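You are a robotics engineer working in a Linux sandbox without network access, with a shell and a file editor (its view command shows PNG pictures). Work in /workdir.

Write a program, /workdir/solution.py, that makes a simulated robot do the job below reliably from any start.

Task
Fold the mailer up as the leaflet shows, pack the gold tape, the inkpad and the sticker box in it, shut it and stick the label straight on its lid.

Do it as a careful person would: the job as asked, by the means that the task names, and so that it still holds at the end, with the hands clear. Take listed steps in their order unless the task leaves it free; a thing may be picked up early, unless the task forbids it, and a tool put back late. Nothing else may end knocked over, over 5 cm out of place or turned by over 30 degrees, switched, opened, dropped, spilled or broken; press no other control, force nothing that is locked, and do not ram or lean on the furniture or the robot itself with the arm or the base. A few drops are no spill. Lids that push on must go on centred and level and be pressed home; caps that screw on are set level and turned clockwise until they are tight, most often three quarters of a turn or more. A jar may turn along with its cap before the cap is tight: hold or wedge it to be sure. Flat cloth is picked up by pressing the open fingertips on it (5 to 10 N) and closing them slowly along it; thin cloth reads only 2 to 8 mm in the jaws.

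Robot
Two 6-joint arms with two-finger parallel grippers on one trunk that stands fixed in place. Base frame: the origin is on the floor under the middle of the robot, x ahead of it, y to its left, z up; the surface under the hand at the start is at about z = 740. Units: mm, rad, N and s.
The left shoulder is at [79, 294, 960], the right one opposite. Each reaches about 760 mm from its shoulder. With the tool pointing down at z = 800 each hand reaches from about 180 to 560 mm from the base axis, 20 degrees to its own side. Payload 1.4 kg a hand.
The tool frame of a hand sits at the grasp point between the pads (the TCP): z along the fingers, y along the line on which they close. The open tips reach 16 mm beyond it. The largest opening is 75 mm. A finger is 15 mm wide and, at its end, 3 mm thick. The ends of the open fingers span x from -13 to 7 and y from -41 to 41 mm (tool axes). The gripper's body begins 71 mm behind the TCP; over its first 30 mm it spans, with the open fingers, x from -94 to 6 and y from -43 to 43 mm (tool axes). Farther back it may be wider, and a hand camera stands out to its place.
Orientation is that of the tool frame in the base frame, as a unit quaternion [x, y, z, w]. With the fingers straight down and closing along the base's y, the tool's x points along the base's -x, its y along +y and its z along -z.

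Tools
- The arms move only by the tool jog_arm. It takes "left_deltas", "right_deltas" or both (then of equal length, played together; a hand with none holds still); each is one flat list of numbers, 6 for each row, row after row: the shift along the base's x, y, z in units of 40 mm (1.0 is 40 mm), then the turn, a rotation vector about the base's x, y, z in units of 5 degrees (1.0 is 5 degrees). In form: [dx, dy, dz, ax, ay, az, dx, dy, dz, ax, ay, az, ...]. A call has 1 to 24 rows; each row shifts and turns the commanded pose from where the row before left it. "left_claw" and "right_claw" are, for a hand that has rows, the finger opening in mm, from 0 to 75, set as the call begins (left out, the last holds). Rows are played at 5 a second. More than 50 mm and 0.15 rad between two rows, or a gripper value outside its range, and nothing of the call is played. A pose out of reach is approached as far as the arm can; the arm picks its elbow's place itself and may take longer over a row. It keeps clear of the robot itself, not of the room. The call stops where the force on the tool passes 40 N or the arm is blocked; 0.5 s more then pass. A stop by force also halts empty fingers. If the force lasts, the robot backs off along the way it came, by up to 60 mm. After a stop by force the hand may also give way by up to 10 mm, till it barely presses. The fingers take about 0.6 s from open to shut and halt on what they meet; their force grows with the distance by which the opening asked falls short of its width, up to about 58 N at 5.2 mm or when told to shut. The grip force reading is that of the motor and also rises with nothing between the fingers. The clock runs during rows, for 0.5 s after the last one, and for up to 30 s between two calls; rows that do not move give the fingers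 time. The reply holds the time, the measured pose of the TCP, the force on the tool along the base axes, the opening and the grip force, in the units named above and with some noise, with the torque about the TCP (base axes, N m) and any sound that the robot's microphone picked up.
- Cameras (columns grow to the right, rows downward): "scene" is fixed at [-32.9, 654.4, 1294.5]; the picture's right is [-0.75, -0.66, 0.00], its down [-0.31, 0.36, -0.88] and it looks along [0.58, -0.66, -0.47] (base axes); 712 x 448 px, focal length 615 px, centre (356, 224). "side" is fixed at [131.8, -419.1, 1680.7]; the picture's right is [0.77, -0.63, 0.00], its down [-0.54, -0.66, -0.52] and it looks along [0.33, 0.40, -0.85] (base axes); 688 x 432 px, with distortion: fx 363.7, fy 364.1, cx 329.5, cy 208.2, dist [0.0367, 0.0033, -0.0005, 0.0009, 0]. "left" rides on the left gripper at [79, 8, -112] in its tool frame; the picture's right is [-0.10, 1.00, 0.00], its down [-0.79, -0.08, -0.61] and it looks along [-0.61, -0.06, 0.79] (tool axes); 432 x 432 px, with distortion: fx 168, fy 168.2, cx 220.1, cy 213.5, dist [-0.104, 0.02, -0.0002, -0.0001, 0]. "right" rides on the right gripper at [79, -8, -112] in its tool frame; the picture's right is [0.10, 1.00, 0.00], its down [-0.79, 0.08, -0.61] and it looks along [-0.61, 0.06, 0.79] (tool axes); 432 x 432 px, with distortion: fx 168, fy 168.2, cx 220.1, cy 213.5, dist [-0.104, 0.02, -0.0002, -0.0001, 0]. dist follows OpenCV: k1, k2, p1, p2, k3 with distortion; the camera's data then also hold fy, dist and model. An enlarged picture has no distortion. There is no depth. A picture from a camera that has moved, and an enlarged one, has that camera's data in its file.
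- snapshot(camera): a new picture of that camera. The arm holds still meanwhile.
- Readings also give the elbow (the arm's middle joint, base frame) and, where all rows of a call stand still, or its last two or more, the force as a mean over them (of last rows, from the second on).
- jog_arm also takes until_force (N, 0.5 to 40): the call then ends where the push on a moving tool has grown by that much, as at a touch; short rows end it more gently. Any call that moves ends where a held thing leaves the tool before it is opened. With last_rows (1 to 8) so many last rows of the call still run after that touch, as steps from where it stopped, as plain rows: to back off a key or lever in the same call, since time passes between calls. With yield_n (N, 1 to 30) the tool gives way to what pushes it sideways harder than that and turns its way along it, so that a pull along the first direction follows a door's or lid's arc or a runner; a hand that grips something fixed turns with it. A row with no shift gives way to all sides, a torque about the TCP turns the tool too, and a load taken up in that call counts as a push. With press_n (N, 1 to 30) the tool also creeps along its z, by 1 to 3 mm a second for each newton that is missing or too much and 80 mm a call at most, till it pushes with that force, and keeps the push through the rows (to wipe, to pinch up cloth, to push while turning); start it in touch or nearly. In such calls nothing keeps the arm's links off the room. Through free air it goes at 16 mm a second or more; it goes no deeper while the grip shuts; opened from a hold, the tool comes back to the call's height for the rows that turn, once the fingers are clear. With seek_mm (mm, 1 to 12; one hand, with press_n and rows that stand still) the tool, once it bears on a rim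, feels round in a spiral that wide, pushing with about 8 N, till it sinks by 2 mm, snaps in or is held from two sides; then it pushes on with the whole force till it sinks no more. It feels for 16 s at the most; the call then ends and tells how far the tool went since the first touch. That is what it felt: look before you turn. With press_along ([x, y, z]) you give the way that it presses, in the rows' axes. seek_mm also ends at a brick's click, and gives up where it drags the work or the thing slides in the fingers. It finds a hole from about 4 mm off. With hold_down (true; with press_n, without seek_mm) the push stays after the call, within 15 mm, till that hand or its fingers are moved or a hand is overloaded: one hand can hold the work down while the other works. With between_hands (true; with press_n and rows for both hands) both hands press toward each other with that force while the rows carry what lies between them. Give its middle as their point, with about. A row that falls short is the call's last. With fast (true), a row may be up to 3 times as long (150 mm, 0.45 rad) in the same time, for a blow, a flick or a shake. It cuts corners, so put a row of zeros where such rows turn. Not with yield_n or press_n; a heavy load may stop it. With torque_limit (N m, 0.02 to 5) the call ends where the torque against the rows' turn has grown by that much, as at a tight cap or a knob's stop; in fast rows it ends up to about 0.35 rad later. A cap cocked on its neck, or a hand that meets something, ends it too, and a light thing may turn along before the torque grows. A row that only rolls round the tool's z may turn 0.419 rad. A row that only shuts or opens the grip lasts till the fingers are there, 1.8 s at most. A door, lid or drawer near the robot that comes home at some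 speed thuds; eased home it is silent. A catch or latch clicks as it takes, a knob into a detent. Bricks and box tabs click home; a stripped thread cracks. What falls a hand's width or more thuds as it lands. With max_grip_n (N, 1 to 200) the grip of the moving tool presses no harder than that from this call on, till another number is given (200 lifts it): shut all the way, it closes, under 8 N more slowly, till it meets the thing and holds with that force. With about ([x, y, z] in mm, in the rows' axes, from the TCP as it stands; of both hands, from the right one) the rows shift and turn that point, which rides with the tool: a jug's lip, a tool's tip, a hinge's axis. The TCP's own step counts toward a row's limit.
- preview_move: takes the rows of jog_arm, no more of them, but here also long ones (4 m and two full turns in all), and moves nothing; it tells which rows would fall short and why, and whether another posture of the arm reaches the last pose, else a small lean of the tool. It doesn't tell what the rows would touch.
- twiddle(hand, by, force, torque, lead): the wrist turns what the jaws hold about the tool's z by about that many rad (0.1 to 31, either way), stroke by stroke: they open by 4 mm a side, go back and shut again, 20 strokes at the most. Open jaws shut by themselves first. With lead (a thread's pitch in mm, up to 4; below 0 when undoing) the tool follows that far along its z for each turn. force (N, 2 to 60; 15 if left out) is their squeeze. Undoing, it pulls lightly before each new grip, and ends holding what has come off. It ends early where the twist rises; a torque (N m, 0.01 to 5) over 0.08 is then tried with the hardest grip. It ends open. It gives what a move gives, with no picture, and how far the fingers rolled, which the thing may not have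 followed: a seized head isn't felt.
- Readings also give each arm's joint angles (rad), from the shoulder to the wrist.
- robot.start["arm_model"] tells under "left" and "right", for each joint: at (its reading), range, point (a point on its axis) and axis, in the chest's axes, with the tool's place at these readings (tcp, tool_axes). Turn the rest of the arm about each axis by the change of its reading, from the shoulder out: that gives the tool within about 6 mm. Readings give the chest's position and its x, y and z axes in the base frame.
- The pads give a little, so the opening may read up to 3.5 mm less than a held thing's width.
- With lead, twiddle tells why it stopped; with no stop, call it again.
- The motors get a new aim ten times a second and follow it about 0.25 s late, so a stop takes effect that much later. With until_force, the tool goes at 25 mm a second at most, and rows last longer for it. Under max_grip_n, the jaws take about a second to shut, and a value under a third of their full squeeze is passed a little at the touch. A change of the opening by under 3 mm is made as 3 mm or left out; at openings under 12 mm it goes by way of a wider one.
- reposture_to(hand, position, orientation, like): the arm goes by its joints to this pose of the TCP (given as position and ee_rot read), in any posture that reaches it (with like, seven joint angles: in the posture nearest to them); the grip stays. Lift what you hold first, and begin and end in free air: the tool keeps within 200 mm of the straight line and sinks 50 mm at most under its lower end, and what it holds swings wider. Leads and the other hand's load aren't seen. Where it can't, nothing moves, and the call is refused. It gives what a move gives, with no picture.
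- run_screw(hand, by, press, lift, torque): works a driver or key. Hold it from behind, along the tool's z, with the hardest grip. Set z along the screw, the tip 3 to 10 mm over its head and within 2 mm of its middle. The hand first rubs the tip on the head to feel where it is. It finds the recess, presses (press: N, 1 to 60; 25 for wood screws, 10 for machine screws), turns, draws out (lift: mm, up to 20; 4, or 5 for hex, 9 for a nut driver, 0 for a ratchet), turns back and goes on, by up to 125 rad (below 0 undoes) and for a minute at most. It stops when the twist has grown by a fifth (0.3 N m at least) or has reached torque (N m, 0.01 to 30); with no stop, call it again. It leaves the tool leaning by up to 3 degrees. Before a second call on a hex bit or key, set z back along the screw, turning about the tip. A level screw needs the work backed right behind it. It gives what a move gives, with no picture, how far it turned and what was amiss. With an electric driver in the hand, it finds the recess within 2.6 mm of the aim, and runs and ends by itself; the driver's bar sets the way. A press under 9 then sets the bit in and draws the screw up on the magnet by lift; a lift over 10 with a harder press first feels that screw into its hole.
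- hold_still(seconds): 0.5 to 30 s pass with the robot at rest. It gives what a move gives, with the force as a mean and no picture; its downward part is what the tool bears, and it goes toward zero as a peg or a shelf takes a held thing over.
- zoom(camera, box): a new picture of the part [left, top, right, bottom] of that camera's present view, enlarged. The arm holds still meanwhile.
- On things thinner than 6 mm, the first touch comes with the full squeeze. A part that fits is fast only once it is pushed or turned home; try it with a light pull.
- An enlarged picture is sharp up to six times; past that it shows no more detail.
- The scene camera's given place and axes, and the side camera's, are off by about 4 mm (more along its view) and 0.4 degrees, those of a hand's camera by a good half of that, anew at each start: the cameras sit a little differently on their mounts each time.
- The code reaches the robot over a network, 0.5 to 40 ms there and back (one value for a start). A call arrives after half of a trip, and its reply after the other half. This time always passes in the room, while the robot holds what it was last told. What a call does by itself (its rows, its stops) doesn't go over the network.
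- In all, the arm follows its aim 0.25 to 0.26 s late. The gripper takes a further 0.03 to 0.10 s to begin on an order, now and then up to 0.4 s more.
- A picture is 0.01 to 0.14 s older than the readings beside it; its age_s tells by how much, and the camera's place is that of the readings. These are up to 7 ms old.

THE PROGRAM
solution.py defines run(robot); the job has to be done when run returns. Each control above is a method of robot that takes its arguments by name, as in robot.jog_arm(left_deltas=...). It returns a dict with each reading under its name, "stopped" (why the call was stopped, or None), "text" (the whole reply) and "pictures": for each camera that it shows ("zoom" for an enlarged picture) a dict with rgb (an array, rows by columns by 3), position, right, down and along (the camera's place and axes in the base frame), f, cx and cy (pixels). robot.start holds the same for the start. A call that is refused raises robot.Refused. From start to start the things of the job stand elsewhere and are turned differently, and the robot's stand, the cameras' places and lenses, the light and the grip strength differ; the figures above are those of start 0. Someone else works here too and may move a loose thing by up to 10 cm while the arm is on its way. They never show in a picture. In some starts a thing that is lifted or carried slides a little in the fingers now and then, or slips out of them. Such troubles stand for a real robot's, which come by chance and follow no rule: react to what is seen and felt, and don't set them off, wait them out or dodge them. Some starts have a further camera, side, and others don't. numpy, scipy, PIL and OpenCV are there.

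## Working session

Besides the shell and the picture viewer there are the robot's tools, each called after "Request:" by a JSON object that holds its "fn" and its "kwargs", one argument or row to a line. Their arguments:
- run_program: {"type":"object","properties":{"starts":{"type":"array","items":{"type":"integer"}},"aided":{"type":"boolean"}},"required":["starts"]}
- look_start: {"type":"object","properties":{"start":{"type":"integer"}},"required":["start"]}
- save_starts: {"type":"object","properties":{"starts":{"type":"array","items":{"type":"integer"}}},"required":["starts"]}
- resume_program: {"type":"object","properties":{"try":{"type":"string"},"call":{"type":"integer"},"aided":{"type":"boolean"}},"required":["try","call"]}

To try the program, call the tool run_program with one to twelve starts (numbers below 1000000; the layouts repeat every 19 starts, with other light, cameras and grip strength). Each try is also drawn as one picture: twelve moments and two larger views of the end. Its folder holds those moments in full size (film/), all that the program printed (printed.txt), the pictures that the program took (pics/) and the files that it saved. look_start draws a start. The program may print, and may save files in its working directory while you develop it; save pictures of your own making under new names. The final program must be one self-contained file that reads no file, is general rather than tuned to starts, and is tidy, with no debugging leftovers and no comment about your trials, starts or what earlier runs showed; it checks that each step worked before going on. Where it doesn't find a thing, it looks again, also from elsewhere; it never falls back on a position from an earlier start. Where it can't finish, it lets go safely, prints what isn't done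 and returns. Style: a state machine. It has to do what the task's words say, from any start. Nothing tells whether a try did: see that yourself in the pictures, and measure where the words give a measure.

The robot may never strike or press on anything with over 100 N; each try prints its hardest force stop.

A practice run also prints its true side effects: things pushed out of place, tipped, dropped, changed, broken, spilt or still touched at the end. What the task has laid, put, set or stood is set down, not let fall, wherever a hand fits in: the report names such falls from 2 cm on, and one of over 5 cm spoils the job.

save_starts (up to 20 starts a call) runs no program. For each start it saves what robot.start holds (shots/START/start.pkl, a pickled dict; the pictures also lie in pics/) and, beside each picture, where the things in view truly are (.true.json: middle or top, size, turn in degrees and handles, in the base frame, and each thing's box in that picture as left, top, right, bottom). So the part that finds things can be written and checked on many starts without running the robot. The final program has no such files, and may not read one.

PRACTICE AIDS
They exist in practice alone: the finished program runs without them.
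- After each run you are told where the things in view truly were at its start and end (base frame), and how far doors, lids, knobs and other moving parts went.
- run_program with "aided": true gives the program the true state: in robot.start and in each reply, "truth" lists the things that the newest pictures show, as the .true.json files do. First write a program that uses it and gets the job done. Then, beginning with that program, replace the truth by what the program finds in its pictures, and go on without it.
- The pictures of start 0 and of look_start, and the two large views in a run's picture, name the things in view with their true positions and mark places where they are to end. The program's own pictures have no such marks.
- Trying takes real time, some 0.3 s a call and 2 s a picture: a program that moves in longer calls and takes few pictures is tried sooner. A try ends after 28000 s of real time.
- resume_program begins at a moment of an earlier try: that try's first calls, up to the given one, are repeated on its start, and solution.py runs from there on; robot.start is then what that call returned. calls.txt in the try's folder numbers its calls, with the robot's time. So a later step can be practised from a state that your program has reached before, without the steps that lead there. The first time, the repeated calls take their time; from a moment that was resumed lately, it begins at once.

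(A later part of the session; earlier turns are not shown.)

```bash
cd /workdir; cat src/c_card.py src/d_sight.py
```

```text
# ---------------------------------------------------------------- the mailer
# Its frame lies on the board under the middle of its floor: x toward the lid, y to the left.
# The floor and the back wall are both reckoned as hinged to the board, along the crease that they share.

CARD = 3.0


def mirrored(half):
    return half + [(x, -y) for x, y in half[::-1] if y]


class Panel:
    """A stiff piece of the blank, hinged to its parent; its outline is that of the flat blank."""

    def __init__(self, name, parent, pivot, axis, outline):
        self.name, self.parent = name, parent
        self.pivot, self.axis = vec(*pivot, CARD / 2), vec(*axis)
        self.outline = vec(*outline)
        if cv2.contourArea(self.outline.astype("f4"), True) < 0:
            self.outline = self.outline[::-1]
        self.corner = self.outline.min(0) - 2
        self.mask = np.zeros((2 * (self.outline.max(0) + 2 - self.corner)).astype(int)[::-1], np.uint8)
        cv2.fillPoly(self.mask, [np.round(2 * (self.outline - self.corner)).astype(np.int32)], 1)

    def covers(self, points):
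        cell = np.clip(np.round(2 * (points[:, :2] - self.corner)), 0, vec(*self.mask.shape[::-1]) - 1).astype(int)
        return self.mask[cell[:, 1], cell[:, 0]] > 0


def blank():
    notch = [(-91.3, 0), (-92.1, 4.2), (-94.5, 7.8), (-98.1, 10.2), (-102.3, 11)]
    flap = [(202.3, 74.5), (227, 74.5), (234.6, 72.7), (240.8, 68.2), (245, 62), (247, 54.5)]
    ear = [(54.5, 87.4), (54.5, 130.5), (58.5, 134.7), (85, 134.7), (98.6, 109), (100.4, 87.4)]
    wing = [(105, 79.4), (108, 90.5), (117.8, 102.3), (133, 113.4), (147.5, 121.1), (181.2, 121.1), (195.4, 79.4)]
    panels = [Panel("floor", None, (51.5, 0), Y, mirrored([(-51.5, 90.9), (51.5, 90.9)])),
              Panel("front", "floor", (-51.5, 0), Y, mirrored(notch + [(-102.3, 87.4), (-51.5, 87.4)])),
              Panel("back", None, (51.5, 0), -Y, mirrored([(51.5, 87.4), (102.3, 87.4)])),
              Panel("lid", "back", (102.3, 0), -Y, mirrored([(102.3, 79.4), (202.3, 79.4)])),
              Panel("flap", "lid", (202.3, 0), -Y, mirrored(flap))]
    for side, s in (("left ", 1), ("right ", -1)):
        for name, parent, outline in (
                ("front ear", "front", [(-x, y) for x, y in ear]),
                ("back ear", "back", ear),
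                ("wing", "lid", wing),
                ("outer", "floor", [(-51.5, 90.9), (-53, 97), (-53, 141.9), (53, 141.9), (53, 97), (51.5, 90.9)]),
                ("top", side + "outer", [(-48.5, 141.9), (-48.5, 148.5), (48.5, 148.5), (48.5, 141.9)]),
                ("inner", side + "top", [(-48.5, 148.5), (-45.8, 197.5), (45.8, 197.5), (48.5, 148.5)])):
            panels.append(Panel(side + name, parent, (0, s * outline[0][1]), s * X, [(x, s * y) for x, y in outline]))
    return {panel.name: panel for panel in panels}


PANELS = blank()
HINGES = list(PANELS)


def rim_of(panel):
    """Points along a panel's outline, their outward normals, and which lie on a cut edge."""
    points, normals = [], []
    for a, b in zip(panel.outline, np.roll(panel.outline, -1, 0)):
        length = np.linalg.norm(b - a)
        if length > 7:
            along = (b - a) / length
            for s in np.linspace(2.5, length - 2.5, max(2, int(length / 3.5))):
                points.append([*(a + s * along), CARD / 2])
                normals.append([along[1], -along[0], 0])
    points, normals = vec(*points), vec(*normals)
    kin = [p for p in PANELS.values() if p.parent == panel.name or p.name == (panel.parent or "floor")]
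    kin += [PANELS["back"]] * (panel.name == "floor")
    cut = ~np.any([p.covers(points + 0.8 * normals) for p in kin], 0)
    return points, normals, cut


def loop_of(panel):
    """A panel's outline in short pieces."""
    corners = np.c_[panel.outline, np.full(len(panel.outline), CARD / 2)]
    return np.vstack([np.linspace(a, b, int(np.linalg.norm(b - a) / 25) + 1, False)
                      for a, b in zip(corners, np.roll(corners, -1, 0))])


RIMS = {name: rim_of(panel) for name, panel in PANELS.items()}
LOOPS = {name: loop_of(panel) for name, panel in PANELS.items()}
LOOP_ENDS = np.cumsum([len(loop) for loop in LOOPS.values()])[:-1]


def panel_frames(base, angles):
    """For each panel, the motion from the flat blank to where it is at these hinge angles."""
    frames = {None: base}
    for name in HINGES:
        panel = PANELS[name]
        frames[name] = frames[panel.parent] @ about(panel.pivot, panel.axis * angles.get(name, 0) * DEG)
    return frames


def card_depth(frames, eye, rays, skip=None):
    """How far each ray runs, in its own lengths, till it meets a panel."""
    depth = np.full(len(rays), np.inf)
    for k, (name, panel) in enumerate(PANELS.items()):
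        start, ways = carry(inverse(frames[name]), eye), rays @ frames[name][:3, :3]
        reach = (CARD / 2 - start[2]) / np.where(abs(ways[:, 2]) < 1e-9, 1e-9, ways[:, 2])
        hit = (reach > 0) & (reach < depth) & panel.covers(start + reach[:, None] * ways)
        if skip is not None:
            hit &= skip != k
        depth[hit] = reach[hit]
    return depth


# ---------------------------------------------------------------- sight

class View:
    """A picture, with the camera and the arms as they stood when it was taken."""

    def __init__(self, rig, camera, picture):
        self.rig, self.belief, self.camera = rig, rig.belief, camera
        self.rgb = np.asarray(picture["rgb"]).astype(np.float32)
        self.size = vec(*self.rgb.shape[1::-1])
        self.focal = vec(picture["f"], picture.get("fy", picture["f"]))
        self.centre = vec(picture["cx"], picture["cy"]) - 0.5
        self.dist = vec(*picture["dist"]) if picture.get("dist") is not None else np.zeros(5)
        self.given = camera_frame(picture)
        self.arm = next((arm for arm in rig.arms if arm.name == camera), None)
        if camera + " lens" not in self.belief.blocks:
            self.belief.reset(camera + " lens", np.zeros(6), [3, 3, 6, 5, 5, 5])
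        self.take_up()

    def take_up(self):
        """Notes how the arms stand. Each picture has a small error of its own."""
        self.postures = {arm: (arm.q.copy(), arm.way.copy(), arm.width) for arm in self.rig.arms}
        self.belief.reset(self.camera + " shake", np.zeros(6), [0.3, 0.3, 0.3, 1.5, 1.5, 1.5] if self.arm else 0.2)
        self.update()

    def update(self):
        """Places the camera by the present belief."""
        carrier = self.given
        if self.arm:
            q, way, _ = self.postures[self.arm]
            carrier = self.arm.linkage(q + self.arm.error(q, way))[0] @ nudge(self.belief[self.camera + " shake"]) @ self.arm.mount
        else:
            carrier = carrier @ nudge(self.belief[self.camera + " shake"])
        self.frame = carrier @ nudge(self.belief[self.camera + " lens"])
        self.eye = self.frame[:3, 3]

    def sway(self):
        """How the camera shifts and turns with each number of the belief."""
        blocks, out = self.belief.blocks, np.zeros((6, len(self.belief.mean)))
        if self.arm:
            out = self.arm.sway(*self.postures[self.arm][:2], self.eye)
        out[:, blocks[self.camera + " lens"]] = twist_columns(self.frame, self.eye)
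        out[:, blocks[self.camera + " shake"]] = twist_columns(self.frame @ inverse(self.arm.mount) if self.arm else self.frame, self.eye)
        return out

    def project(self, points):
        local = (np.asarray(points, float) - self.eye) @ self.frame[:3, :3]
        flat = np.clip(local[..., :2] / np.maximum(local[..., 2:], 1e-3), -8, 8)
        x, y = flat[..., 0], flat[..., 1]
        r = x * x + y * y
        k1, k2, p1, p2, k3 = self.dist
        grow = np.maximum(1 + r * (k1 + r * (k2 + r * k3)), 0.6)
        bent = np.stack([x * grow + 2 * p1 * x * y + p2 * (r + 2 * x * x),
                         y * grow + p1 * (r + 2 * y * y) + 2 * p2 * x * y], -1)
        return np.clip(self.centre + self.focal * bent, -9999, 9999)

    def rays(self, pixels):
        bent = (np.asarray(pixels, float).reshape(-1, 1, 2) - self.centre) / self.focal
        flat = cv2.undistortPoints(bent, np.eye(3), self.dist).reshape(-1, 2)
        return unit(np.c_[flat, np.ones(len(flat))]) @ self.frame[:3, :3].T

    def on_level(self, pixels, height):
        rays = self.rays(pixels)
        return self.eye + rays * ((height - self.eye[2]) / np.minimum(rays[:, 2:], -1e-3))

    def shows(self, pixels, margin=3):
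        return ((pixels >= margin) & (pixels <= self.size - 1 - margin)).all(-1)

    def sample(self, pixels, image=None):
        grid = np.asarray(pixels, np.float32)
        return cv2.remap(self.rgb if image is None else image, grid[..., 0], grid[..., 1], cv2.INTER_LINEAR,
                         borderMode=cv2.BORDER_REPLICATE)

    def hidden(self, points, margin=3.0):
        """Which points an arm hides."""
        hidden, rays = np.zeros(len(points), bool), points - self.eye
        for arm, (q, way, width) in self.postures.items():
            hand, _, joints = arm.linkage(q + arm.error(q, way))
            for k, (t, planes, _) in enumerate(arm.solids(hand, width)):
                if arm is self.arm and k in (2, 3):
                    continue
                height = planes[:, :3] @ carry(inverse(t), self.eye) + planes[:, 3] - margin
                rate = rays @ (t[:3, :3] @ planes[:, :3].T) + 1e-9
                reach = -height / rate
                enter = np.maximum(np.where(rate < 0, reach, 0).max(1), 0)
                hidden |= enter < np.minimum(np.where(rate > 0, reach, 1).min(1), 1)
            for a, b in zip(joints[:4], joints[1:5]):
                for ball in np.linspace(a, b, int(np.linalg.norm(b - a) / 35) + 2) - self.eye:
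                    share = np.clip(rays @ ball / (rays * rays).sum(1), 0, 1)
                    hidden |= np.linalg.norm(share[:, None] * rays - ball, axis=1) < 55
        return hidden

    def gradient(self, points, normals):
        """Change of each point's pixel along its normal as the point moves."""
        pixels = self.project(points)
        return np.stack([((self.project(points + 0.1 * axis) - pixels) * normals).sum(1) * 10 for axis in (X, Y, Z)], 1)

    def find_fingers(self):
        """Learns how the hand's camera sits on its mount from where it sees the open fingertips."""
        hand, steps = self.arm.hand(), np.arange(-8, 8.01, 0.1)
        slopes, misses = np.zeros((4, len(self.belief.mean))), []
        for side in (1, -1):
            tip = carry(hand, [6, side * (self.arm.width / 2 + 1.9), 0])
            up = unit(cross(self.eye - tip, hand[:3, 1]))
            across = unit(cross(self.eye - tip, up))
            patch = self.sample(self.project(tip - steps[:, None, None] * up + steps[:, None] * across))[..., 2]
            dark = patch < (np.percentile(patch[-20:], 10) + np.percentile(patch[:40], 30)) / 2
            row = np.argmax(dark.sum(1) > 14)
            if not 10 < row < 140 or not 18 < dark[row + 10].sum() < 45:
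                return False
            for way, miss in ((up, -steps[row]), (across, steps[dark[row + 5]].mean())):
                slopes[len(misses), self.belief.blocks[self.camera + " lens"]] = -way @ twist_columns(self.frame, tip)[:3]
                misses.append(miss)
        self.belief.learn(slopes, vec(*misses), 0.25)
        self.update()
        return misses


def is_pink(rgb, shaded=False):
    """Which pixels have the card's colour; in the shade over the board it is dark and bluish."""
    r, g, b = np.moveaxis(np.log(rgb + 8), -1, 0)
    return (r - g > 0.08) & (r + b - 2 * g > 0.13) & (r - b > (-0.35 if shaded else -0.06)) & (
        rgb[..., 0] > (28 if shaded else 55))


class Mailer:
    """Where the mailer is and how far each crease is bent, kept up to date from pictures."""

    def __init__(self, belief, board):
        self.belief, self.board = belief, board
        belief.reset("place", np.zeros(3), 100)
        belief.reset("level", np.zeros(3), 0.05)
        for name in HINGES:
            self.expect(name, 0, 0.05)

    def expect(self, name, angle, spread):
        self.belief.reset(name, angle, spread)

    def angle(self, name):
        return float(self.belief[name][0])

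    def angles(self):
        return {name: self.angle(name) for name in HINGES}

    @contextmanager
    def supposing(self, values):
        """For planning ahead: some angles, or the place, are other than now."""
        mean = self.belief.mean.copy()
        for name, value in values.items():
            self.belief[name][:] = value
        try:
            yield
        finally:
            self.belief.mean = mean

    @property
    def frame(self):
        (x, y, spin), (z, roll, pitch) = self.belief["place"], self.belief["level"]
        return frame([x, y, self.board + z], turn(Z * spin * DEG) @ turn(vec(roll, pitch, 0) * DEG))

    def frames(self):
        return panel_frames(self.frame, self.angles())

    def edges(self, view, frames):
        """Outline points that this view should show against something other than card."""
        owners, points, outward, tangents = [], [], [], []
        for k, (name, (rim, normals, cut)) in enumerate(RIMS.items()):
            t = frames[name]
            sight = unit(carry(inverse(t), view.eye) - rim)
            along = cross(Z, normals)
            across = unit(cross(along, sight))
            across *= np.sign((across * normals).sum(1))[:, None]
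            local = rim + CARD / 2 * np.where(cut[:, None], np.sign(sight[:, 2:]) * Z, across)
            keep = abs(sight[:, 2]) > 0.15
            owners.append(np.full(keep.sum(), k))
            points.append(carry(t, local[keep]))
            outward.append(across[keep] @ t[:3, :3].T)
            tangents.append(along[keep] @ t[:3, :3].T)
        owners, points, outward, tangents = map(np.concatenate, (owners, points, outward, tangents))
        distance = np.linalg.norm(points - view.eye, axis=1)
        pixel = (distance / view.focal[0])[:, None]
        good = view.shows(view.project(points), 5) & ~view.hidden(points)
        for inset in (0, 2):
            good &= card_depth(frames, view.eye, unit(points - inset * pixel * outward - view.eye), owners) > distance - 3
        clear = np.ones(len(points), bool)
        for reach in (1.5, 4):
            clear &= np.isinf(card_depth(frames, view.eye, unit(points + reach * pixel * outward - view.eye), owners))
        good &= clear
        return owners[good], points[good], outward[good], tangents[good]

    def slopes(self, view, frames, owners, points, normals):
        """Change of each point's pixel along its normal with each number of the belief."""
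        gradient = view.gradient(points, normals)
        slopes = -np.c_[gradient, cross(points - view.eye, gradient)] @ view.sway()
        blocks, base = self.belief.blocks, frames[None]
        moment = cross(points - base[:3, 3], gradient) * DEG
        slopes[:, blocks["place"]] = np.c_[gradient[:, :2], moment[:, 2]]
        slopes[:, blocks["level"]] = np.c_[gradient[:, 2], moment @ base[:3, :2]]
        for k, name in enumerate(PANELS):
            mine = owners == k
            while name and mine.any():
                panel, t = PANELS[name], frames[name]
                swing = cross(t[:3, :3] @ panel.axis, points[mine] - carry(t, panel.pivot))
                slopes[mine, blocks[name].start] = (swing * gradient[mine]).sum(1) * DEG
                name = panel.parent
        return slopes

    def search(self, views, rounds=6, count=60):
        """Roughly finds the place and angles, of those in doubt, at which the card best covers the pink in some views."""
        belief, random = self.belief, np.random.default_rng(0)
        numbers = np.concatenate([np.r_[belief.blocks[name]] for name in ["place"] + HINGES])
        fine = vec(2.5, 2.5, 1.5, *[4] * len(HINGES))
        spread = np.sqrt(np.diag(belief.cov))[numbers]
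        numbers, fine, spread = (values[spread > fine] for values in (numbers, fine, spread))
        if not len(numbers):
            return
        votes = [cv2.resize(np.where(is_pink(view.rgb), 1, -1.0 * (view.rgb.max(2) > 75)), None, fx=1 / 3, fy=1 / 3,
                            interpolation=cv2.INTER_AREA) for view in views]
        prior = belief.mean[numbers]

        def merit(guess):
            belief.mean[numbers] = guess
            frames = self.frames()
            points = np.vstack([carry(frames[name], LOOPS[name]) for name in HINGES])
            total = -(((guess - prior) / spread) ** 2).sum() / 2
            for view, vote in zip(views, votes):
                cover = np.zeros(vote.shape, np.uint8)
                for loop in np.split(((view.project(points) - 1) / 3 * 8).astype(np.int32), LOOP_ENDS):
                    cv2.fillPoly(cover, [loop], 1, shift=3)
                total += vote[cover > 0].sum() / 8
            return total

        guesses = prior + spread * random.standard_normal((2 * count, len(prior)))
        for _ in range(rounds):
            best = guesses[np.argsort([-merit(guess) for guess in guesses])[:count // 6]]
            guesses = best.mean(0) + (best.std(0) + fine / 4) * random.standard_normal((count, len(prior)))
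            guesses[:2] = best[0], best.mean(0)
        belief.mean[numbers] = best[:4].mean(0)
        belief.cov[numbers] = belief.cov[:, numbers] = 0
        belief.cov[numbers, numbers] = fine ** 2

    def misses(self, view, pink, shrink):
        """Where a view shows the card's outline: slopes, offsets and scatter of the points found, and the count sought."""
        frames = self.frames()
        owners, points, outward, tangents = self.edges(view, frames)
        if len(points) < 8:
            return np.zeros((0, len(self.belief.mean))), np.zeros(0), np.zeros(0), [0]
        pixels = view.project(points)
        normals = unit((view.project(points + tangents) - pixels)[:, ::-1] * [1, -1])
        normals *= np.sign(((view.project(points + outward) - pixels) * normals).sum(1))[:, None]
        slopes = self.slopes(view, frames, owners, points, normals)
        doubt = np.sqrt(((slopes @ self.belief.cov) * slopes).sum(1))
        reach = np.clip(2.5 * doubt, 0, 36) * shrink + 3
        offsets, found = find_edges(view, pink, pixels, normals, reach)
        view.marks = pixels, offsets, found  #DEV
        return slopes[found], offsets[found], np.maximum(0.7, (reach - 3) / 5)[found], [len(points)]

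    def match(self, views):
        """Fits the model to the card's outline in some views. Gives the share of the outline that then agrees."""
        belief = self.belief
        prior, stiffness = belief.mean.copy(), np.linalg.inv(belief.cov)
        pinks = [is_pink(cv2.GaussianBlur(view.rgb, (0, 0), 0.6), True).astype(np.float32) for view in views]
        for shrink in (1, 0.8, 0.6, 0.4, 0.25, 0.12, 0, 0):
            a, b, scale, sought = map(np.concatenate, zip(*[self.misses(*pair, shrink) for pair in zip(views, pinks)]))
            step = np.zeros(len(prior))
            for _ in range(6):
                weights = 1 / (scale ** 2 + (b - a @ step) ** 2) / 4
                curvature = stiffness + a.T @ (a * weights[:, None])
                step = np.linalg.solve(curvature, a.T @ (weights * b) + stiffness @ (prior - belief.mean))
            belief.mean = belief.mean + step
            for view in views:
                view.update()
        belief.cov = np.linalg.inv(curvature)
        belief.cov = (belief.cov + belief.cov.T) / 2
        return (abs(b - a @ step) < 1.5).sum() / (sought.sum() + 10)

    def track(self, views, slid):
        """Follows the mailer from where it was thought to be, searching wider while the fit is poor."""
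        belief, fits = self.belief, []
        mean, cov = belief.mean, belief.cov
        for wider in (0, 1, 2.5):
            belief.mean, belief.cov = mean.copy(), cov.copy()
            belief.loosen("place", vec(1, 1, 0.5) * (slid + 12 * wider))
            belief.reset("level", np.zeros(3), vec(0.5, 0.4, 0.4) * (0.1 if self.angle("back") < 20 else 1))
            for name in HINGES:
                belief.loosen(name, 3 + 8 * wider if self.angle(name) > 8 else min(slid / 4, 0.8))
            for view in views:
                view.update()
            self.search(views)
            fits.append((self.match(views) - 0.03 * wider, belief.mean, belief.cov))
            if fits[-1][0] > 0.7:
                break
        share, belief.mean, belief.cov = max(fits, key=lambda fit: fit[0])
        return share

    def gauge(self, views, hinge, low, high):
        """The angle, of a range, at which a panel's cut edge lies on a grey line that runs beside pink. Also how well."""
        pinks = [np.clip(np.log(cv2.GaussianBlur(view.rgb, (0, 0), 0.8) + 8) @ vec(1, -1, 0), 0.1, 0.5).astype(np.float32)
                 for view in views]
        rim, normals, cut = RIMS[hinge]
        angles, merits = np.arange(low, high + 1, 2.0), []
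        for angle in angles:
            frames = panel_frames(self.frame, {**self.angles(), hinge: angle})
            points, outward = carry(frames[hinge], rim[cut]), normals[cut] @ frames[hinge][:3, :3].T
            marks = []
            for view, pink in zip(views, pinks):
                sight, pixels = unit(points - view.eye), view.project(points)
                seen = ((sight * outward).sum(1) < -0.3) & view.shows(pixels) & ~view.hidden(points)
                seen &= card_depth(frames, view.eye, sight, HINGES.index(hinge)) > np.linalg.norm(points - view.eye, axis=1) - 3
                across = unit(cross(cross(frames[hinge][:3, 2], outward), sight))
                line = view.sample(view.project(points[:, None] + across[:, None] * vec(-3.5, -0.7, 0, 0.7, 3.5)[:, None]), pink)
                marks += list((0.3 * line[:, [0, 4]].min(1) + 0.7 * line[:, [0, 4]].max(1) - line[:, 1:4].mean(1))[seen])
            merits.append(sum(marks) / (len(marks) + 6))
        merits = np.convolve(merits, [0.25, 0.5, 0.25], "same")
        self.merits = merits  #DEV
        return angles[np.argmax(merits)], merits.max()


def find_edges(view, pink, pixels, normals, reach):
    """For each pixel, how far along its normal the pink ends, and whether it does within reach."""
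    steps = np.arange(-reach.max() - 3, reach.max() + 3.01, 0.5)
    line = pixels[:, None] + normals[:, None] * steps[:, None]
    sums = np.cumsum(view.sample(line, pink), 1)
    drop = 2 * sums[:, 6:-6] - sums[:, :-12] - sums[:, 12:]
    steps = steps[6:-6] + 0.25
    drop[(abs(steps) > reach[:, None]) | ~view.shows(line[:, 6:-6])] = 0
    best = np.argmax(drop - 1.5 * abs(steps) / reach[:, None], 1)
    found = drop[np.arange(len(best)), best] > 4
    fine = np.arange(-2.5, 2.51, 0.25)
    colours = view.sample(pixels[:, None] + normals[:, None] * (steps[best][:, None] + fine)[..., None])
    change = unit(colours[:, -1] - colours[:, 0])
    darker = colours[:, 0, 0] - colours[:, -1, 0] > 0.25 * colours[:, 0, 0]
    change[darker] = -X
    rate = np.maximum((np.diff(colours, axis=1) * change[:, None]).sum(2), 0) ** 2
    return steps[best] + rate @ (fine[1:] - 0.125) / (rate.sum(1) + 1e-6), found
```

```bash
cd /workdir; cat src/e_room.py src/f_skill.py
```

```text
# ---------------------------------------------------------------- room to move in

def lattice(*spans):
    """All points of a grid, each axis given as (from, to, count)."""
    return np.stack(np.meshgrid(*[np.linspace(*span) for span in spans]), -1).reshape(-1, len(spans))


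def skin(corners, pitch):
    """Points all over a solid that is made of stacked rectangles."""
    points = []
    for a, b in zip(corners.reshape(-1, 4, 3), corners.reshape(-1, 4, 3)[1:]):
        for level in np.linspace(a, b, int(abs(b - a).max() / pitch) + 2):
            for i, j in ((0, 1), (1, 3), (3, 2), (2, 0)):
                points += list(np.linspace(level[i], level[j], int(abs(level[j] - level[i]).max() / pitch) + 1, False))
    return vec(*points)


def cloud_of(name):
    low, high = PANELS[name].outline.min(0), PANELS[name].outline.max(0)
    grid = lattice(*[(a, b, int((b - a) / 8) + 2) for a, b in zip(low, high)], (CARD / 2, CARD / 2, 1))
    corners = np.c_[PANELS[name].outline, np.full(len(PANELS[name].outline), CARD / 2)]
    return np.vstack([RIMS[name][0], corners, grid[PANELS[name].covers(grid)]])


SKINS = [skin(corners, pitch) for (_, corners), pitch in zip(BODY + 2 * FINGER, [22] * 4 + [7, 12, 18] * 2)]
CLOUDS = {name: cloud_of(name) for name in PANELS}
BALL_RADII = vec(*[42] * 7, *[37] * 3)          # along the forearm and the wrist motor
FINGERTIPS = (4, 5, 7, 8, 10)
Key = namedtuple("Key", "frame width push angles", defaults=(np.zeros(3), None))
Plan = namedtuple("Plan", "arm keys shapes merit")


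@lru_cache(64)
def card_cloud(base, angles):
    frames = panel_frames(np.frombuffer(base).reshape(4, 4), dict(angles))
    return {name: carry(frames[name], CLOUDS[name]) for name in PANELS}


def around(*spans):
    """Options and their costs, cheapest first. Each span is (liked value, step, steps down, steps up)."""
    counts = lattice(*[(-down, up, down + up + 1) for _, _, down, up in spans])
    costs = 0.35 * (abs(counts) ** 1.4).sum(1)
    liked, steps = vec(*spans).T[:2]
    return [(costs[k], liked + steps * counts[k]) for k in np.argsort(costs, kind="stable")]


class Shape:
    """The space that an arm takes up in one posture."""

    def __init__(self, arm, q, width):
        self.hand, axes, joints = arm.linkage(q + arm.error(q, 0))
        self.solids = arm.solids(self.hand, width)
        self.skin = np.vstack([carry(t, points) for (t, _, _), points in zip(self.solids, SKINS)])
        self.stem = self.skin[carry(inverse(self.hand), self.skin)[:, 2] < -20]
        for t, planes, corners in arm.cargo:
            self.solids.append((self.hand @ t, planes, corners))
            self.skin = np.vstack([self.skin, carry(self.hand @ t, skin(corners, 15))])
        wrist = carry(self.hand, [-44, 0, -188])
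        elbow = joints[2] + 45 * cross(unit(joints[3] - joints[2]), axes[2])
        self.balls = np.vstack([np.linspace(elbow, joints[3], 7), wrist + np.outer([0, 35, 66], arm.side * axes[4])])

    def distance(self, points, skip=()):
        """About how far the nearest of some points is from the arm; below zero inside it."""
        least = (np.linalg.norm(points[::4, None] - self.balls, axis=2) - BALL_RADII).min()
        local = carry(inverse(self.hand), points)
        points = points[(abs(local - [10, 0, -105]) < [150, 110, 155]).all(1)]
        for k, (t, planes, _) in enumerate(self.solids):
            if k not in skip and len(points):
                planes = planes @ inverse(t)
                least = min(least, (planes[:, :3] @ points.T + planes[:, 3:]).max(0).min())
        return min(least, 45)

    def apart(self, other):
        links = np.linalg.norm(self.balls[:, None] - other.balls, axis=2).min() - 84
        return min(self.distance(other.skin), other.distance(self.skin), links) - 12


class Block:
    """A box that the arms keep away from."""

    def __init__(self, place, size, margin):
        self.frame, self.half, self.margin = place, vec(*size) / 2, margin

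    def solid(self):
        x, y, z = self.half
        return hull((-z, -x, x, -y, y), (z, -x, x, -y, y))

    def distances(self, points):
        beyond = abs(carry(inverse(self.frame), points)) - self.half
        return np.linalg.norm(np.maximum(beyond, 0), axis=-1) + np.minimum(beyond.max(-1), 0)


class Room:
    """Tells how much room a posture leaves, and finds clear ways."""

    def __init__(self, rig, mailer):
        self.rig, self.mailer, self.random, self.hasty = rig, mailer, np.random.default_rng(0), False
        self.blocks = {"trunk": Block(frame([-60, 0, 435]), (400, 1000, 870), 10)}
        for arm in rig.arms:
            self.blocks[arm.name + " shoulder"] = Block(frame(arm.points[0]), (90, 90, 120), 10)

    def card(self, angles=None):
        """Points all over each panel, with some creases at other angles than now."""
        angles = {**self.mailer.angles(), **(angles or {})}
        return card_cloud(self.mailer.frame.tobytes(), tuple(angles.items()))

    def gaps(self, shape, card, touch=(), others=()):
        """The room to spare toward each thing. The fingers may meet the things named in touch."""
        gaps = {}
        for name, block in self.blocks.items():
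            points = shape.skin if name not in touch else shape.balls if name == "label" else shape.stem
            gaps[name] = min(block.distances(points).min(), block.distances(shape.balls[2:]).min() - 40) - block.margin
        spared = [points for name, points in card.items() if name not in touch]
        touched = [points for name, points in card.items() if name in touch]
        if spared:
            gaps["card"] = shape.distance(np.vstack(spared))
        if touched:
            gaps["work"] = shape.distance(np.vstack(touched), FINGERTIPS)
        if others:
            gaps["other arm"] = min(map(shape.apart, others))
        return gaps

    def other(self, arm):
        other = self.rig.other(arm)
        return [Shape(other, other.aim, other.claw)] + [Shape(other, other.sent, other.claw)] * int(other.push.any())

    def spare(self, arm, keys, touch=(), others=(), floor=-np.inf):
        """The least room along some key poses, and the arm's shapes there. Gives up below a floor."""
        q, least, shapes = None, np.inf, []
        number = -1  #DEV
        for key in keys:
            number += 1  #DEV
            q = arm.solve(key.frame, q)
            if q is None:
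                self.tight = "reach", number  #DEV
                return -np.inf, []
            shapes.append(Shape(arm, q, key.width))
            pushed = q + arm.strain(q, key.push)
            gaps = self.gaps(shapes[-1], self.card(key.angles), touch, others)
            gaps["joints"] = 100 * (min(arm.room(q), arm.room(pushed) + 0.06) - 0.1)
            if np.linalg.norm(key.push) > 2:
                shapes.append(Shape(arm, pushed, key.width))
                gaps["aim"] = min(map(shapes[-1].apart, others), default=np.inf)
            if min(gaps.values()) < least: self.tight = min(gaps, key=gaps.get), number  #DEV
            least = min(least, *gaps.values())
            if least <= floor:
                break
        return least, shapes

    def choose(self, arm, keys_for, options, touch=(), others=(), enough=8):
        """Of options in the order of their cost, the one that best combines low cost with room."""
        best, choice = -16, None
        for cost, option in options[:7 if self.hasty else 200]:
            if enough - cost <= best:
                break
            keys = keys_for(*option)
            room, shapes = self.spare(arm, keys, touch, others, best + cost)
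            if min(room, enough) - cost > best and room > -6:
                best, choice = min(room, enough) - cost, Plan(arm, keys, shapes, room - cost)
                said = option, room, self.tight  #DEV
        if choice is None:
            if self.hasty: raise Trouble("hasty")  #DEV
            r = [(round(self.spare(arm, keys_for(*o), touch, others)[0], 0), self.tight, o.tolist()) for _, o in options[:150]]; log("no plan", r[:1], max(r, default=0))  #DEV
            raise Trouble("the %s hand has no room for this" % arm.name)
        if (DRY or said[1] < 1) and not self.hasty: log("plan", keys_for.__qualname__.split(".")[-3], arm.name[0], vec(*said[0]), "room %.0f" % said[1], *said[2])  #DEV
        return choice

    def lies_free(self):
        """The room between the card and the other things, and between its floor and the board's edge."""
        card, board = self.card(), self.blocks["board"]
        inside = (board.half - abs(carry(inverse(board.frame), card["floor"])))[:, :2].min()
        points = np.vstack(list(card.values()))
        return min(inside, *(block.distances(points).min() - block.margin for name, block in self.blocks.items()
                             if name not in ("board", "table")))

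    def best_place(self, plan_works, places):
        """Of some places that the mailer can slide to, the one that best suits some pieces of work."""
        now, least, best, choice = self.mailer.belief["place"].copy(), min(self.lies_free(), 8), -np.inf, None
        for cost, place in places:
            if 6 - cost <= best:
                break
            try:
                self.hasty = True
                for share in (1, 0.7, 0.4):
                    with self.mailer.supposing({"place": now + share * (place - now)}):
                        if self.lies_free() < least:
                            raise Trouble("something is in the way")
                with self.mailer.supposing({"place": place}):
                    merit = min(6, *(work.merit for work in plan_works())) - cost
                if merit > best:
                    best, choice = merit, place
            except Trouble:
                continue
            finally:
                self.hasty = False
        log("place", choice, "%.1f" % best)  #DEV
        return now if choice is None else choice

    def way(self, arm, q, width, extra=0):
        """Postures along a clear way from the arm's last aim to another one. It may be tight only near its ends."""
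        card, other = self.card(), self.other(arm)
        ends = [Shape(arm, posture, width) for posture in (arm.aim, q)]
        rooms = [self.gaps(end, card, (), other) for end in ends]

        def clear(posture):
            shape = Shape(arm, posture, width)
            grown = [0.2 * max(gap(shape.hand, end.hand)[0] - 25, 0) - 1.5 for end in ends]
            return all(room >= min(10 + extra, rooms[0][name] + grown[0], rooms[1][name] + grown[1])
                       for name, room in self.gaps(shape, card, (), other).items())

        def passable(a, b):
            hands = [arm.chain(a + (b - a) * share)[0] for share in (0, 0.5, 1)]
            distance, angle = np.add(gap(*hands[:2]), gap(*hands[1:]))
            postures = list(np.linspace(b, a, int(distance / 14 + angle / 0.14) + 1, False))
            return all(map(clear, postures[::4] + postures[2::4] + postures[1::2]))

        if passable(arm.aim, q):
            return [arm.aim, q]
        trees = [[arm.aim]], [[q]]                              # clear ways that lead from either end
        for attempt in range(400):
            tree, wild = trees[attempt % 2], attempt >= 16
            stops = tree[self.random.integers(len(tree)) * wild]
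            back, up = self.random.uniform(0, 80, 2) if wild else [12 * (attempt // 2 + 1)] * 2
            scatter, spin = self.random.uniform(-1, 1, (2, 3)) * [[100], [0.5]] * wild * self.random.uniform()
            hand = arm.linkage(stops[-1] + arm.error(stops[-1], 0))[0]
            stop = arm.solve(shifted(hand @ frame(-back * Z, turn(spin)), up * Z + scatter), stops[-1])
            if stop is not None and passable(stops[-1], stop):
                tree.append(stops + [stop])
                facing = trees[1 - attempt % 2]
                for rest in facing[-1], min(facing, key=lambda way: np.linalg.norm(way[-1] - stop)):
                    if passable(stop, rest[-1]):
                        return (tree[-1] + rest[::-1])[::-1 if attempt % 2 else 1]
        raise Trouble("the %s hand has no clear way" % arm.name)

    def paced(self, arm, stops, width, speed):
        """Joint rows along a way. The joints trail unequally, so the rows are short where there is little room."""
        def length(a, b):
            parts = arm.levers(a) * (b - a)[:, None]
            return max(np.linalg.norm(parts.sum(0)), 1.5 * np.linalg.norm(parts[3:].sum(0)), 240 * abs(b - a).max())

        card, other = self.card(), self.other(arm)
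        postures = np.vstack([np.linspace(a, b, int(length(a, b) / 15) + 1, False) for a, b in zip(stops, stops[1:])] + stops[-1:])
        rooms = [min(self.gaps(Shape(arm, posture, width), card, (), other).values()) for posture in postures]
        times = np.cumsum([0] + [length(a, b) / np.clip(5.5 * min(rooms[k:k + 5]), 45, speed) + 1e-6
                                 for k, (a, b) in enumerate(zip(postures, postures[1:]))])
        ticks = np.linspace(0, times[-1], int(5 * times[-1]) + 2)
        return list(np.transpose([np.interp(ticks, times, joint) for joint in postures.T]))

    def travel(self, arm, target, claw=None, speed=220, extra=0):
        """Brings the fingertips through free air to a frame."""
        q, claw = arm.solve(target), arm.claw if claw is None else claw
        if q is None:
            raise Trouble("the %s hand cannot reach %s" % (arm.name, target[:3, 3].round()))
        before, *during = (min(self.gaps(Shape(arm, arm.aim, width), self.card()).values())
                           for width in np.linspace(arm.claw, claw, 4))
        at_once = min(during) >= min(before - 1, 5)
        width = claw if at_once else arm.claw
        rows = [arm.aim] * int(at_once * abs(claw - arm.claw) / 25) + self.paced(arm, self.way(arm, q, width, extra), width, speed)
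        rows[-1:-1] = [q + share * (rows[-2] - q) for share in (0.4, 0.12)]
        late = 0 if at_once else len(rows) // 2
        if late:
            self.rig.play({arm: rows[:late + 1]}, None, 0, {arm: np.zeros(3)})
        self.rig.play({arm: rows[late:]}, {arm: claw}, 1, {arm: np.zeros(3)})
        if arm.adrift:
            self.rig.anchor(arm)
        else:
            self.rig.learn_drag(arm)


# ---------------------------------------------------------------- handling the card

FLAT_ON_BOARD = ("board", "floor", "back", "lid", "left outer", "right outer")
LIMIT = 140                     # degrees to which a crease can be bent


def pointing(yaw=0, lean=(0, 0)):
    """Tool axes: straight down, turned by yaw, then leant so that the wrist goes toward x and y. In degrees."""
    return turn(vec(-lean[1], lean[0], 0) * DEG) @ turn(Z * yaw * DEG) @ DOWN


class Hands:
    """The ways in which the hands hold, lift and bend the card."""

    def __init__(self, robot):
        self.robot, self.belief = robot, Belief()
        self.rig = Rig(robot, self.belief)
        self.left, self.right = self.rig.arms
        self.mailer = Mailer(self.belief, 752.0)
        self.room = Room(self.rig, self.mailer)
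        self.fixed = {name: View(self.rig, name, picture) for name, picture in robot.start["pictures"].items()}

    def pose(self, arm, point, yaw=0, back=0, out=0, tip=(0, 0, 0), pitch=0):
        """The hand frame that puts a spot of the fingers at a point of the mailer's frame.

        All is given as for the left hand and mirrored for the right one."""
        flip = vec(1, arm.side, 1)
        axes = turn(pitch * DEG * Y) @ pointing(arm.side * yaw, (-back, arm.side * out))
        return self.mailer.frame @ frame(flip * point, axes) @ frame(-flip * tip)

    def spot(self, arm, name, angles, x, y, z=CARD / 2):
        """Where in the mailer's frame a spot of a panel is at some angles, as for the left hand."""
        flip = vec(1, arm.side, 1)
        return flip * carry(panel_frames(np.eye(4), {**self.mailer.angles(), **angles})[name], flip * [x, y, z])

    def toward(self, arm, way):
        return self.mailer.frame[:3, :3] @ (vec(1, arm.side, 1) * way)

    def view(self, camera, box=None):
        reply = self.robot.snapshot(camera=camera) if box is None else self.robot.zoom(camera=camera, box=[float(b) for b in box])
        return View(self.rig, camera, next(iter(reply["pictures"].values())))

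    def close_up(self, camera, point, radius):
        """An enlarged picture of a place."""
        whole = self.fixed[camera]
        whole.take_up()
        half = min(whole.focal[0] * radius / np.linalg.norm(point - whole.eye) / whole.size[0], 0.5) * whole.size
        middle = np.clip(whole.project(point), half, whole.size - half)
        return self.view(camera, np.r_[middle - half, middle + half])

    def look(self, *arms, slid=1.0, scene=True):
        """Updates the mailer, which may have slid so far, from the cameras of some hands and from the scene camera."""
        views = [self.close_up("scene", carry(self.mailer.frame, [30, 0, 60]), 290)] if scene else []
        views += [self.view(arm.name) for arm in arms]
        self.before(views)  #DEV
        share = self.mailer.track(views, slid)
        self.report(views, share)  #DEV
        return share

    def follow(self, plan, keys, speed=50, rest=0, **options):
        for width, group in groupby(keys, lambda key: key.width):
            self.rig.glide(plan.arm, [(key.frame, key.push) for key in group], speed, width, rest, **options)
        self.W(plan.arm, 1)  #DEV

    def reach(self, plan):
        self.room.travel(plan.arm, plan.keys[0].frame, plan.keys[0].width)

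    def let_go(self, arm):
        if arm.push.any():
            self.rig.press(arm, np.zeros(3), rows=2)
            self.rig.move(arm, shifted(arm.goal() @ frame(-12 * Z), 8 * Z))

    def stand_by(self, arm):
        """Takes a hand aside, to where its camera sees the mailer."""
        def keys_for(x, y, z, yaw):
            return [Key(self.pose(arm, vec(x, y, z), yaw, 0, 5), arm.claw)]

        self.let_go(arm)
        options = around((-50, 40, 2, 2), (200, 30, 1, 2), (140, 30, 1, 1), (-25, 20, 2, 1))
        self.reach(self.room.choose(arm, keys_for, options, others=self.room.other(arm), enough=20))

    def park(self, arm):
        """Takes a hand right out of the way."""
        self.let_go(arm)
        self.room.travel(arm, frame([250, arm.side * 520, 940], pointing(arm.side * 30)))

    def hold(self, works, width, force, options):
        """Presses the card on the board with the hand that some pieces of work leave free."""
        arm = self.rig.other(works[0].arm)
        states = [key.angles for work in works for key in work.keys[::-2] if key.angles]

        def keys_for(x, y, yaw, tilt):
            t = self.pose(arm, vec(x, y, CARD + 6 * abs(np.sin(tilt * DEG))), yaw) @ frame(axes=turn(-tilt * DEG * Y))
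            return [Key(shifted(t @ frame(-12 * Z), 14 * Z), width), Key(t, width, -force * Z)] + [
                Key(t, width, angles=angles) for angles in states]

        self.let_go(arm)
        plan = self.room.choose(arm, keys_for, options, FLAT_ON_BOARD, sum((work.shapes for work in works), []))
        self.reach(plan)
        self.rig.move(arm, shifted(plan.keys[1].frame, 4 * Z), speed=80)
        self.rig.settle(arm, within=2.5, tries=2)
        self.rig.move(arm, shifted(plan.keys[1].frame, -1.5 * Z), speed=20)
        self.rig.press(arm, -force * Z)
        self.W(arm, 1)  #DEV

    def plan_flick(self, arm, hinge, edge, outward, upto, lift, lean=17, squeeze=5):
        """Raises a cut edge off the board with the pad of one finger, turning it round a crease."""
        outward, width = vec(*outward, 0), 30
        pivot = vec(*edge, 0) + outward * (outward @ (PANELS[hinge].pivot * [1, arm.side, 1] - vec(*edge, 0)))
        radius = np.linalg.norm(vec(*edge, 0) - pivot)

        def keys_for(lean, tilt):
            back, out = (lean * outward + tilt * cross(outward, Z))[:2] * [-1, 1]

            def key(beyond, height, angle=0, push=np.zeros(3)):
                spoke = outward * np.cos(angle * DEG) + Z * np.sin(angle * DEG)
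                t = self.pose(arm, pivot + (radius + beyond) * spoke + height * Z, -90 * abs(outward[0]), back, out)
                t = t @ frame(-np.sign(t[:3, 1] @ self.toward(arm, outward)) * width / 2 * Y)
                return Key(shifted(t, 6 * abs(t[2, 0]) * Z), width, self.toward(arm, push), {hinge: angle})

            keys = [key(4.5, 7), key(3.5, -1.5), key(-2, -1.5, 0, -2 * Z - 1.5 * outward),
                    key(-2, -1.5, 0, -4 * Z - squeeze * outward)]
            for a in np.r_[vec(3, 8, 13) / radius / DEG, np.linspace(20 / radius / DEG, upto, 4)]:
                spoke, tangent = (outward * np.cos(b * DEG) + Z * np.sin(b * DEG) for b in (a, a + 90))
                keys.append(key(-2, 0, a, min(0.06 * radius * a * DEG, lift) * tangent - squeeze * (1 - a / 170) * spoke))
            return keys + [key(12 + radius * (1 / np.cos(upto * DEG) - 1) / 2, 0, upto)._replace(angles=None)]

        touch = ("board", "front", arm.name + " inner")
        return self.room.choose(arm, keys_for, around((lean, 3, 1, 1), (0, 4, 1, 1)), touch)

    def flick(self, *what):
        """A first small lift leaves the edge a little off the board, so that the pad then gets a sure hold."""
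        for attempt in range(5):
            plan = self.plan_flick(*what, lean=17 if attempt % 2 else 11)
            arm, keys = plan.arm, plan.keys
            self.reach(plan)
            self.rig.settle(arm, within=1.2, tries=3)
            self.follow(plan, keys[1:2], 20)
            self.follow(plan, keys[2:4] + keys[3:4], 15)
            for key in keys[4:-1] if attempt else keys[4:6]:
                self.follow(plan, [key], 40 if attempt else 15, 1)
                if gap(arm.hand(), arm.goal())[0] > 9:
                    break
            else:
                if attempt:
                    self.S("flicked", arm)  #DEV
                    return self.follow(plan, keys[-1:], 100, 1)
            self.rig.move(arm, shifted(arm.goal(), 3 * Z - 2 * keys[3].push * [1, 1, 0]), push=np.zeros(3))
        raise Trouble("the card's edge slips off the finger")

    def against(self, t, width, name, angles):
        """Shifts a hand frame till its fingers just touch the outer face of a panel. Also gives the spot touched."""
        panel = panel_frames(self.mailer.frame, {**self.mailer.angles(), **angles})[name]
        shifts, spots = [], []
        for k, (part, planes, corners) in enumerate(Arm.solids(inverse(panel) @ t, width)):
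            if k in FINGERTIPS and (width < 10 or part[2, 1] < 0):
                planes = planes @ inverse(part)
                rate = planes[:, 2] + 1e-9
                reach = (CLOUDS[name] @ planes[:, :3].T + planes[:, 3]) / rate
                leave = np.where(rate < 0, reach, np.inf).min(1)
                enter = np.where(rate > 0, reach, -np.inf).max(1)
                tips = carry(part, corners[corners[:, 2] == 0])
                shifts += [*enter[enter < leave], *-tips[:, 2]]
                spots += [*CLOUDS[name][enter < leave], *tips]
        return shifted(t, min(shifts) * panel[:3, 2]), spots[np.argmin(shifts)]

    def plan_bend(self, arm, hinge, spot, moment, stances, others=(), touch=()):
        """A sweep of the closed fingers that bends a crease to its limit, pushing at a spot of its panel's outer face."""
        start, spot, crease = self.mailer.angle(hinge), vec(spot[0], arm.side * spot[1], 0), PANELS[hinge]

        def keys_for(*option):
            keys = []
            for angle in np.linspace(start, LIMIT, int((LIMIT - start) / 18) + 2):
                panel = panel_frames(self.mailer.frame, {**self.mailer.angles(), hinge: angle})[hinge]
                stance = [np.interp(angle, np.linspace(0, LIMIT, len(row)), row) for row in zip(*stances)]
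                t = frame(carry(panel, spot), self.pose(arm, spot, *vec(*stance) + option)[:3, :3])
                t, touched = self.against(t, 0, hinge, {hinge: angle})
                lever = max(np.linalg.norm(cross(crease.axis, touched - crease.pivot)), 12)
                inward = unit(cross(panel[:3, :3] @ crease.axis, panel[:3, 2]))
                push = (panel[:3, 2] + 0.25 * inward) * moment / lever * min(1, (angle - start) / (9 + 0.55 * start))
                keys.append(Key(t, 0, push, {hinge: angle}))
                if angle == start:
                    keys.insert(0, Key(shifted(t, -10 * panel[:3, 2]), 0, angles={hinge: angle}))
            return keys

        return self.room.choose(arm, keys_for, around((0, 12, 2, 2), (0, 5, 2, 2), (0, 6, 2, 2)), (hinge, *touch), others, 4)

    def swung(self, hinge, a, b):
        """The angle from one hand frame to another round a crease, in degrees."""
        panel, local = PANELS[hinge], inverse(self.mailer.frames()[hinge])
        a, b = (cross(panel.axis, carry(local, t[:3, 3]) - panel.pivot) for t in (a, b))
        return np.arctan2(cross(a, b) @ panel.axis, a @ b) / DEG

    def drive(self, plan, keys, most, speed=35):
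        """Goes through keys that push, and pushes harder, up to a limit, wherever the hand stays behind."""
        gain = 1
        for key in keys:
            force = np.linalg.norm(key.push)
            for _ in range(6):
                gain = min(gain, most / force)
                self.follow(plan, [key._replace(push=gain * key.push)], speed, 1)
                behind = (key.frame - plan.arm.hand())[:3, 3] @ key.push / force
                if self.LOUD > 1: self.S("%s F %.1f behind %.0f" % (vec(*key.angles.values()).round(), gain * force, behind), plan.arm)  #DEV
                if behind < 3 or gain >= most / force:
                    break
                gain += min(0.25 * behind / force, 0.5)
            gain -= min(0.1 * max(-behind - 3, 0) / force, 0.2)

    def bend(self, plan, hinge, aim, most, seconds=8):
        """Sweeps a panel over to an angle, holds it there for the crease to take a set, and eases it back."""
        arm, keys = plan.arm, plan.keys
        self.follow(plan, keys[1:2], 35)
        self.drive(plan, keys[2:], most)
        push = arm.push
        for force in np.linspace(np.linalg.norm(push), most, 7)[1:]:
            if LIMIT + self.swung(hinge, keys[-1].frame, arm.hand()) > aim:
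                self.rig.press(arm, push, 1)
                break
            self.rig.press(arm, force * unit(push), 1, 2)
            if self.LOUD: self.W(arm, 1); self.S("F %.1f reached %.0f" % (force, LIMIT + self.swung(hinge, keys[-1].frame, arm.hand())), arm)  #DEV
        self.rig.hear(self.robot.hold_still(seconds=seconds))
        reached = LIMIT + self.swung(hinge, keys[-1].frame, arm.hand())
        self.S("bent %.0f F %.1f" % (reached, np.linalg.norm(arm.push)), arm)  #DEV
        back = [key._replace(push=key.push * np.clip((key.angles[hinge] - 85) / 60, 0, 1))
                for key in keys[::-1] if key.angles[hinge] > 52]
        self.follow(plan, back, 90)
        self.mailer.expect(hinge, 0.63 * (min(reached, 160) - 9), 5)
        return reached
```

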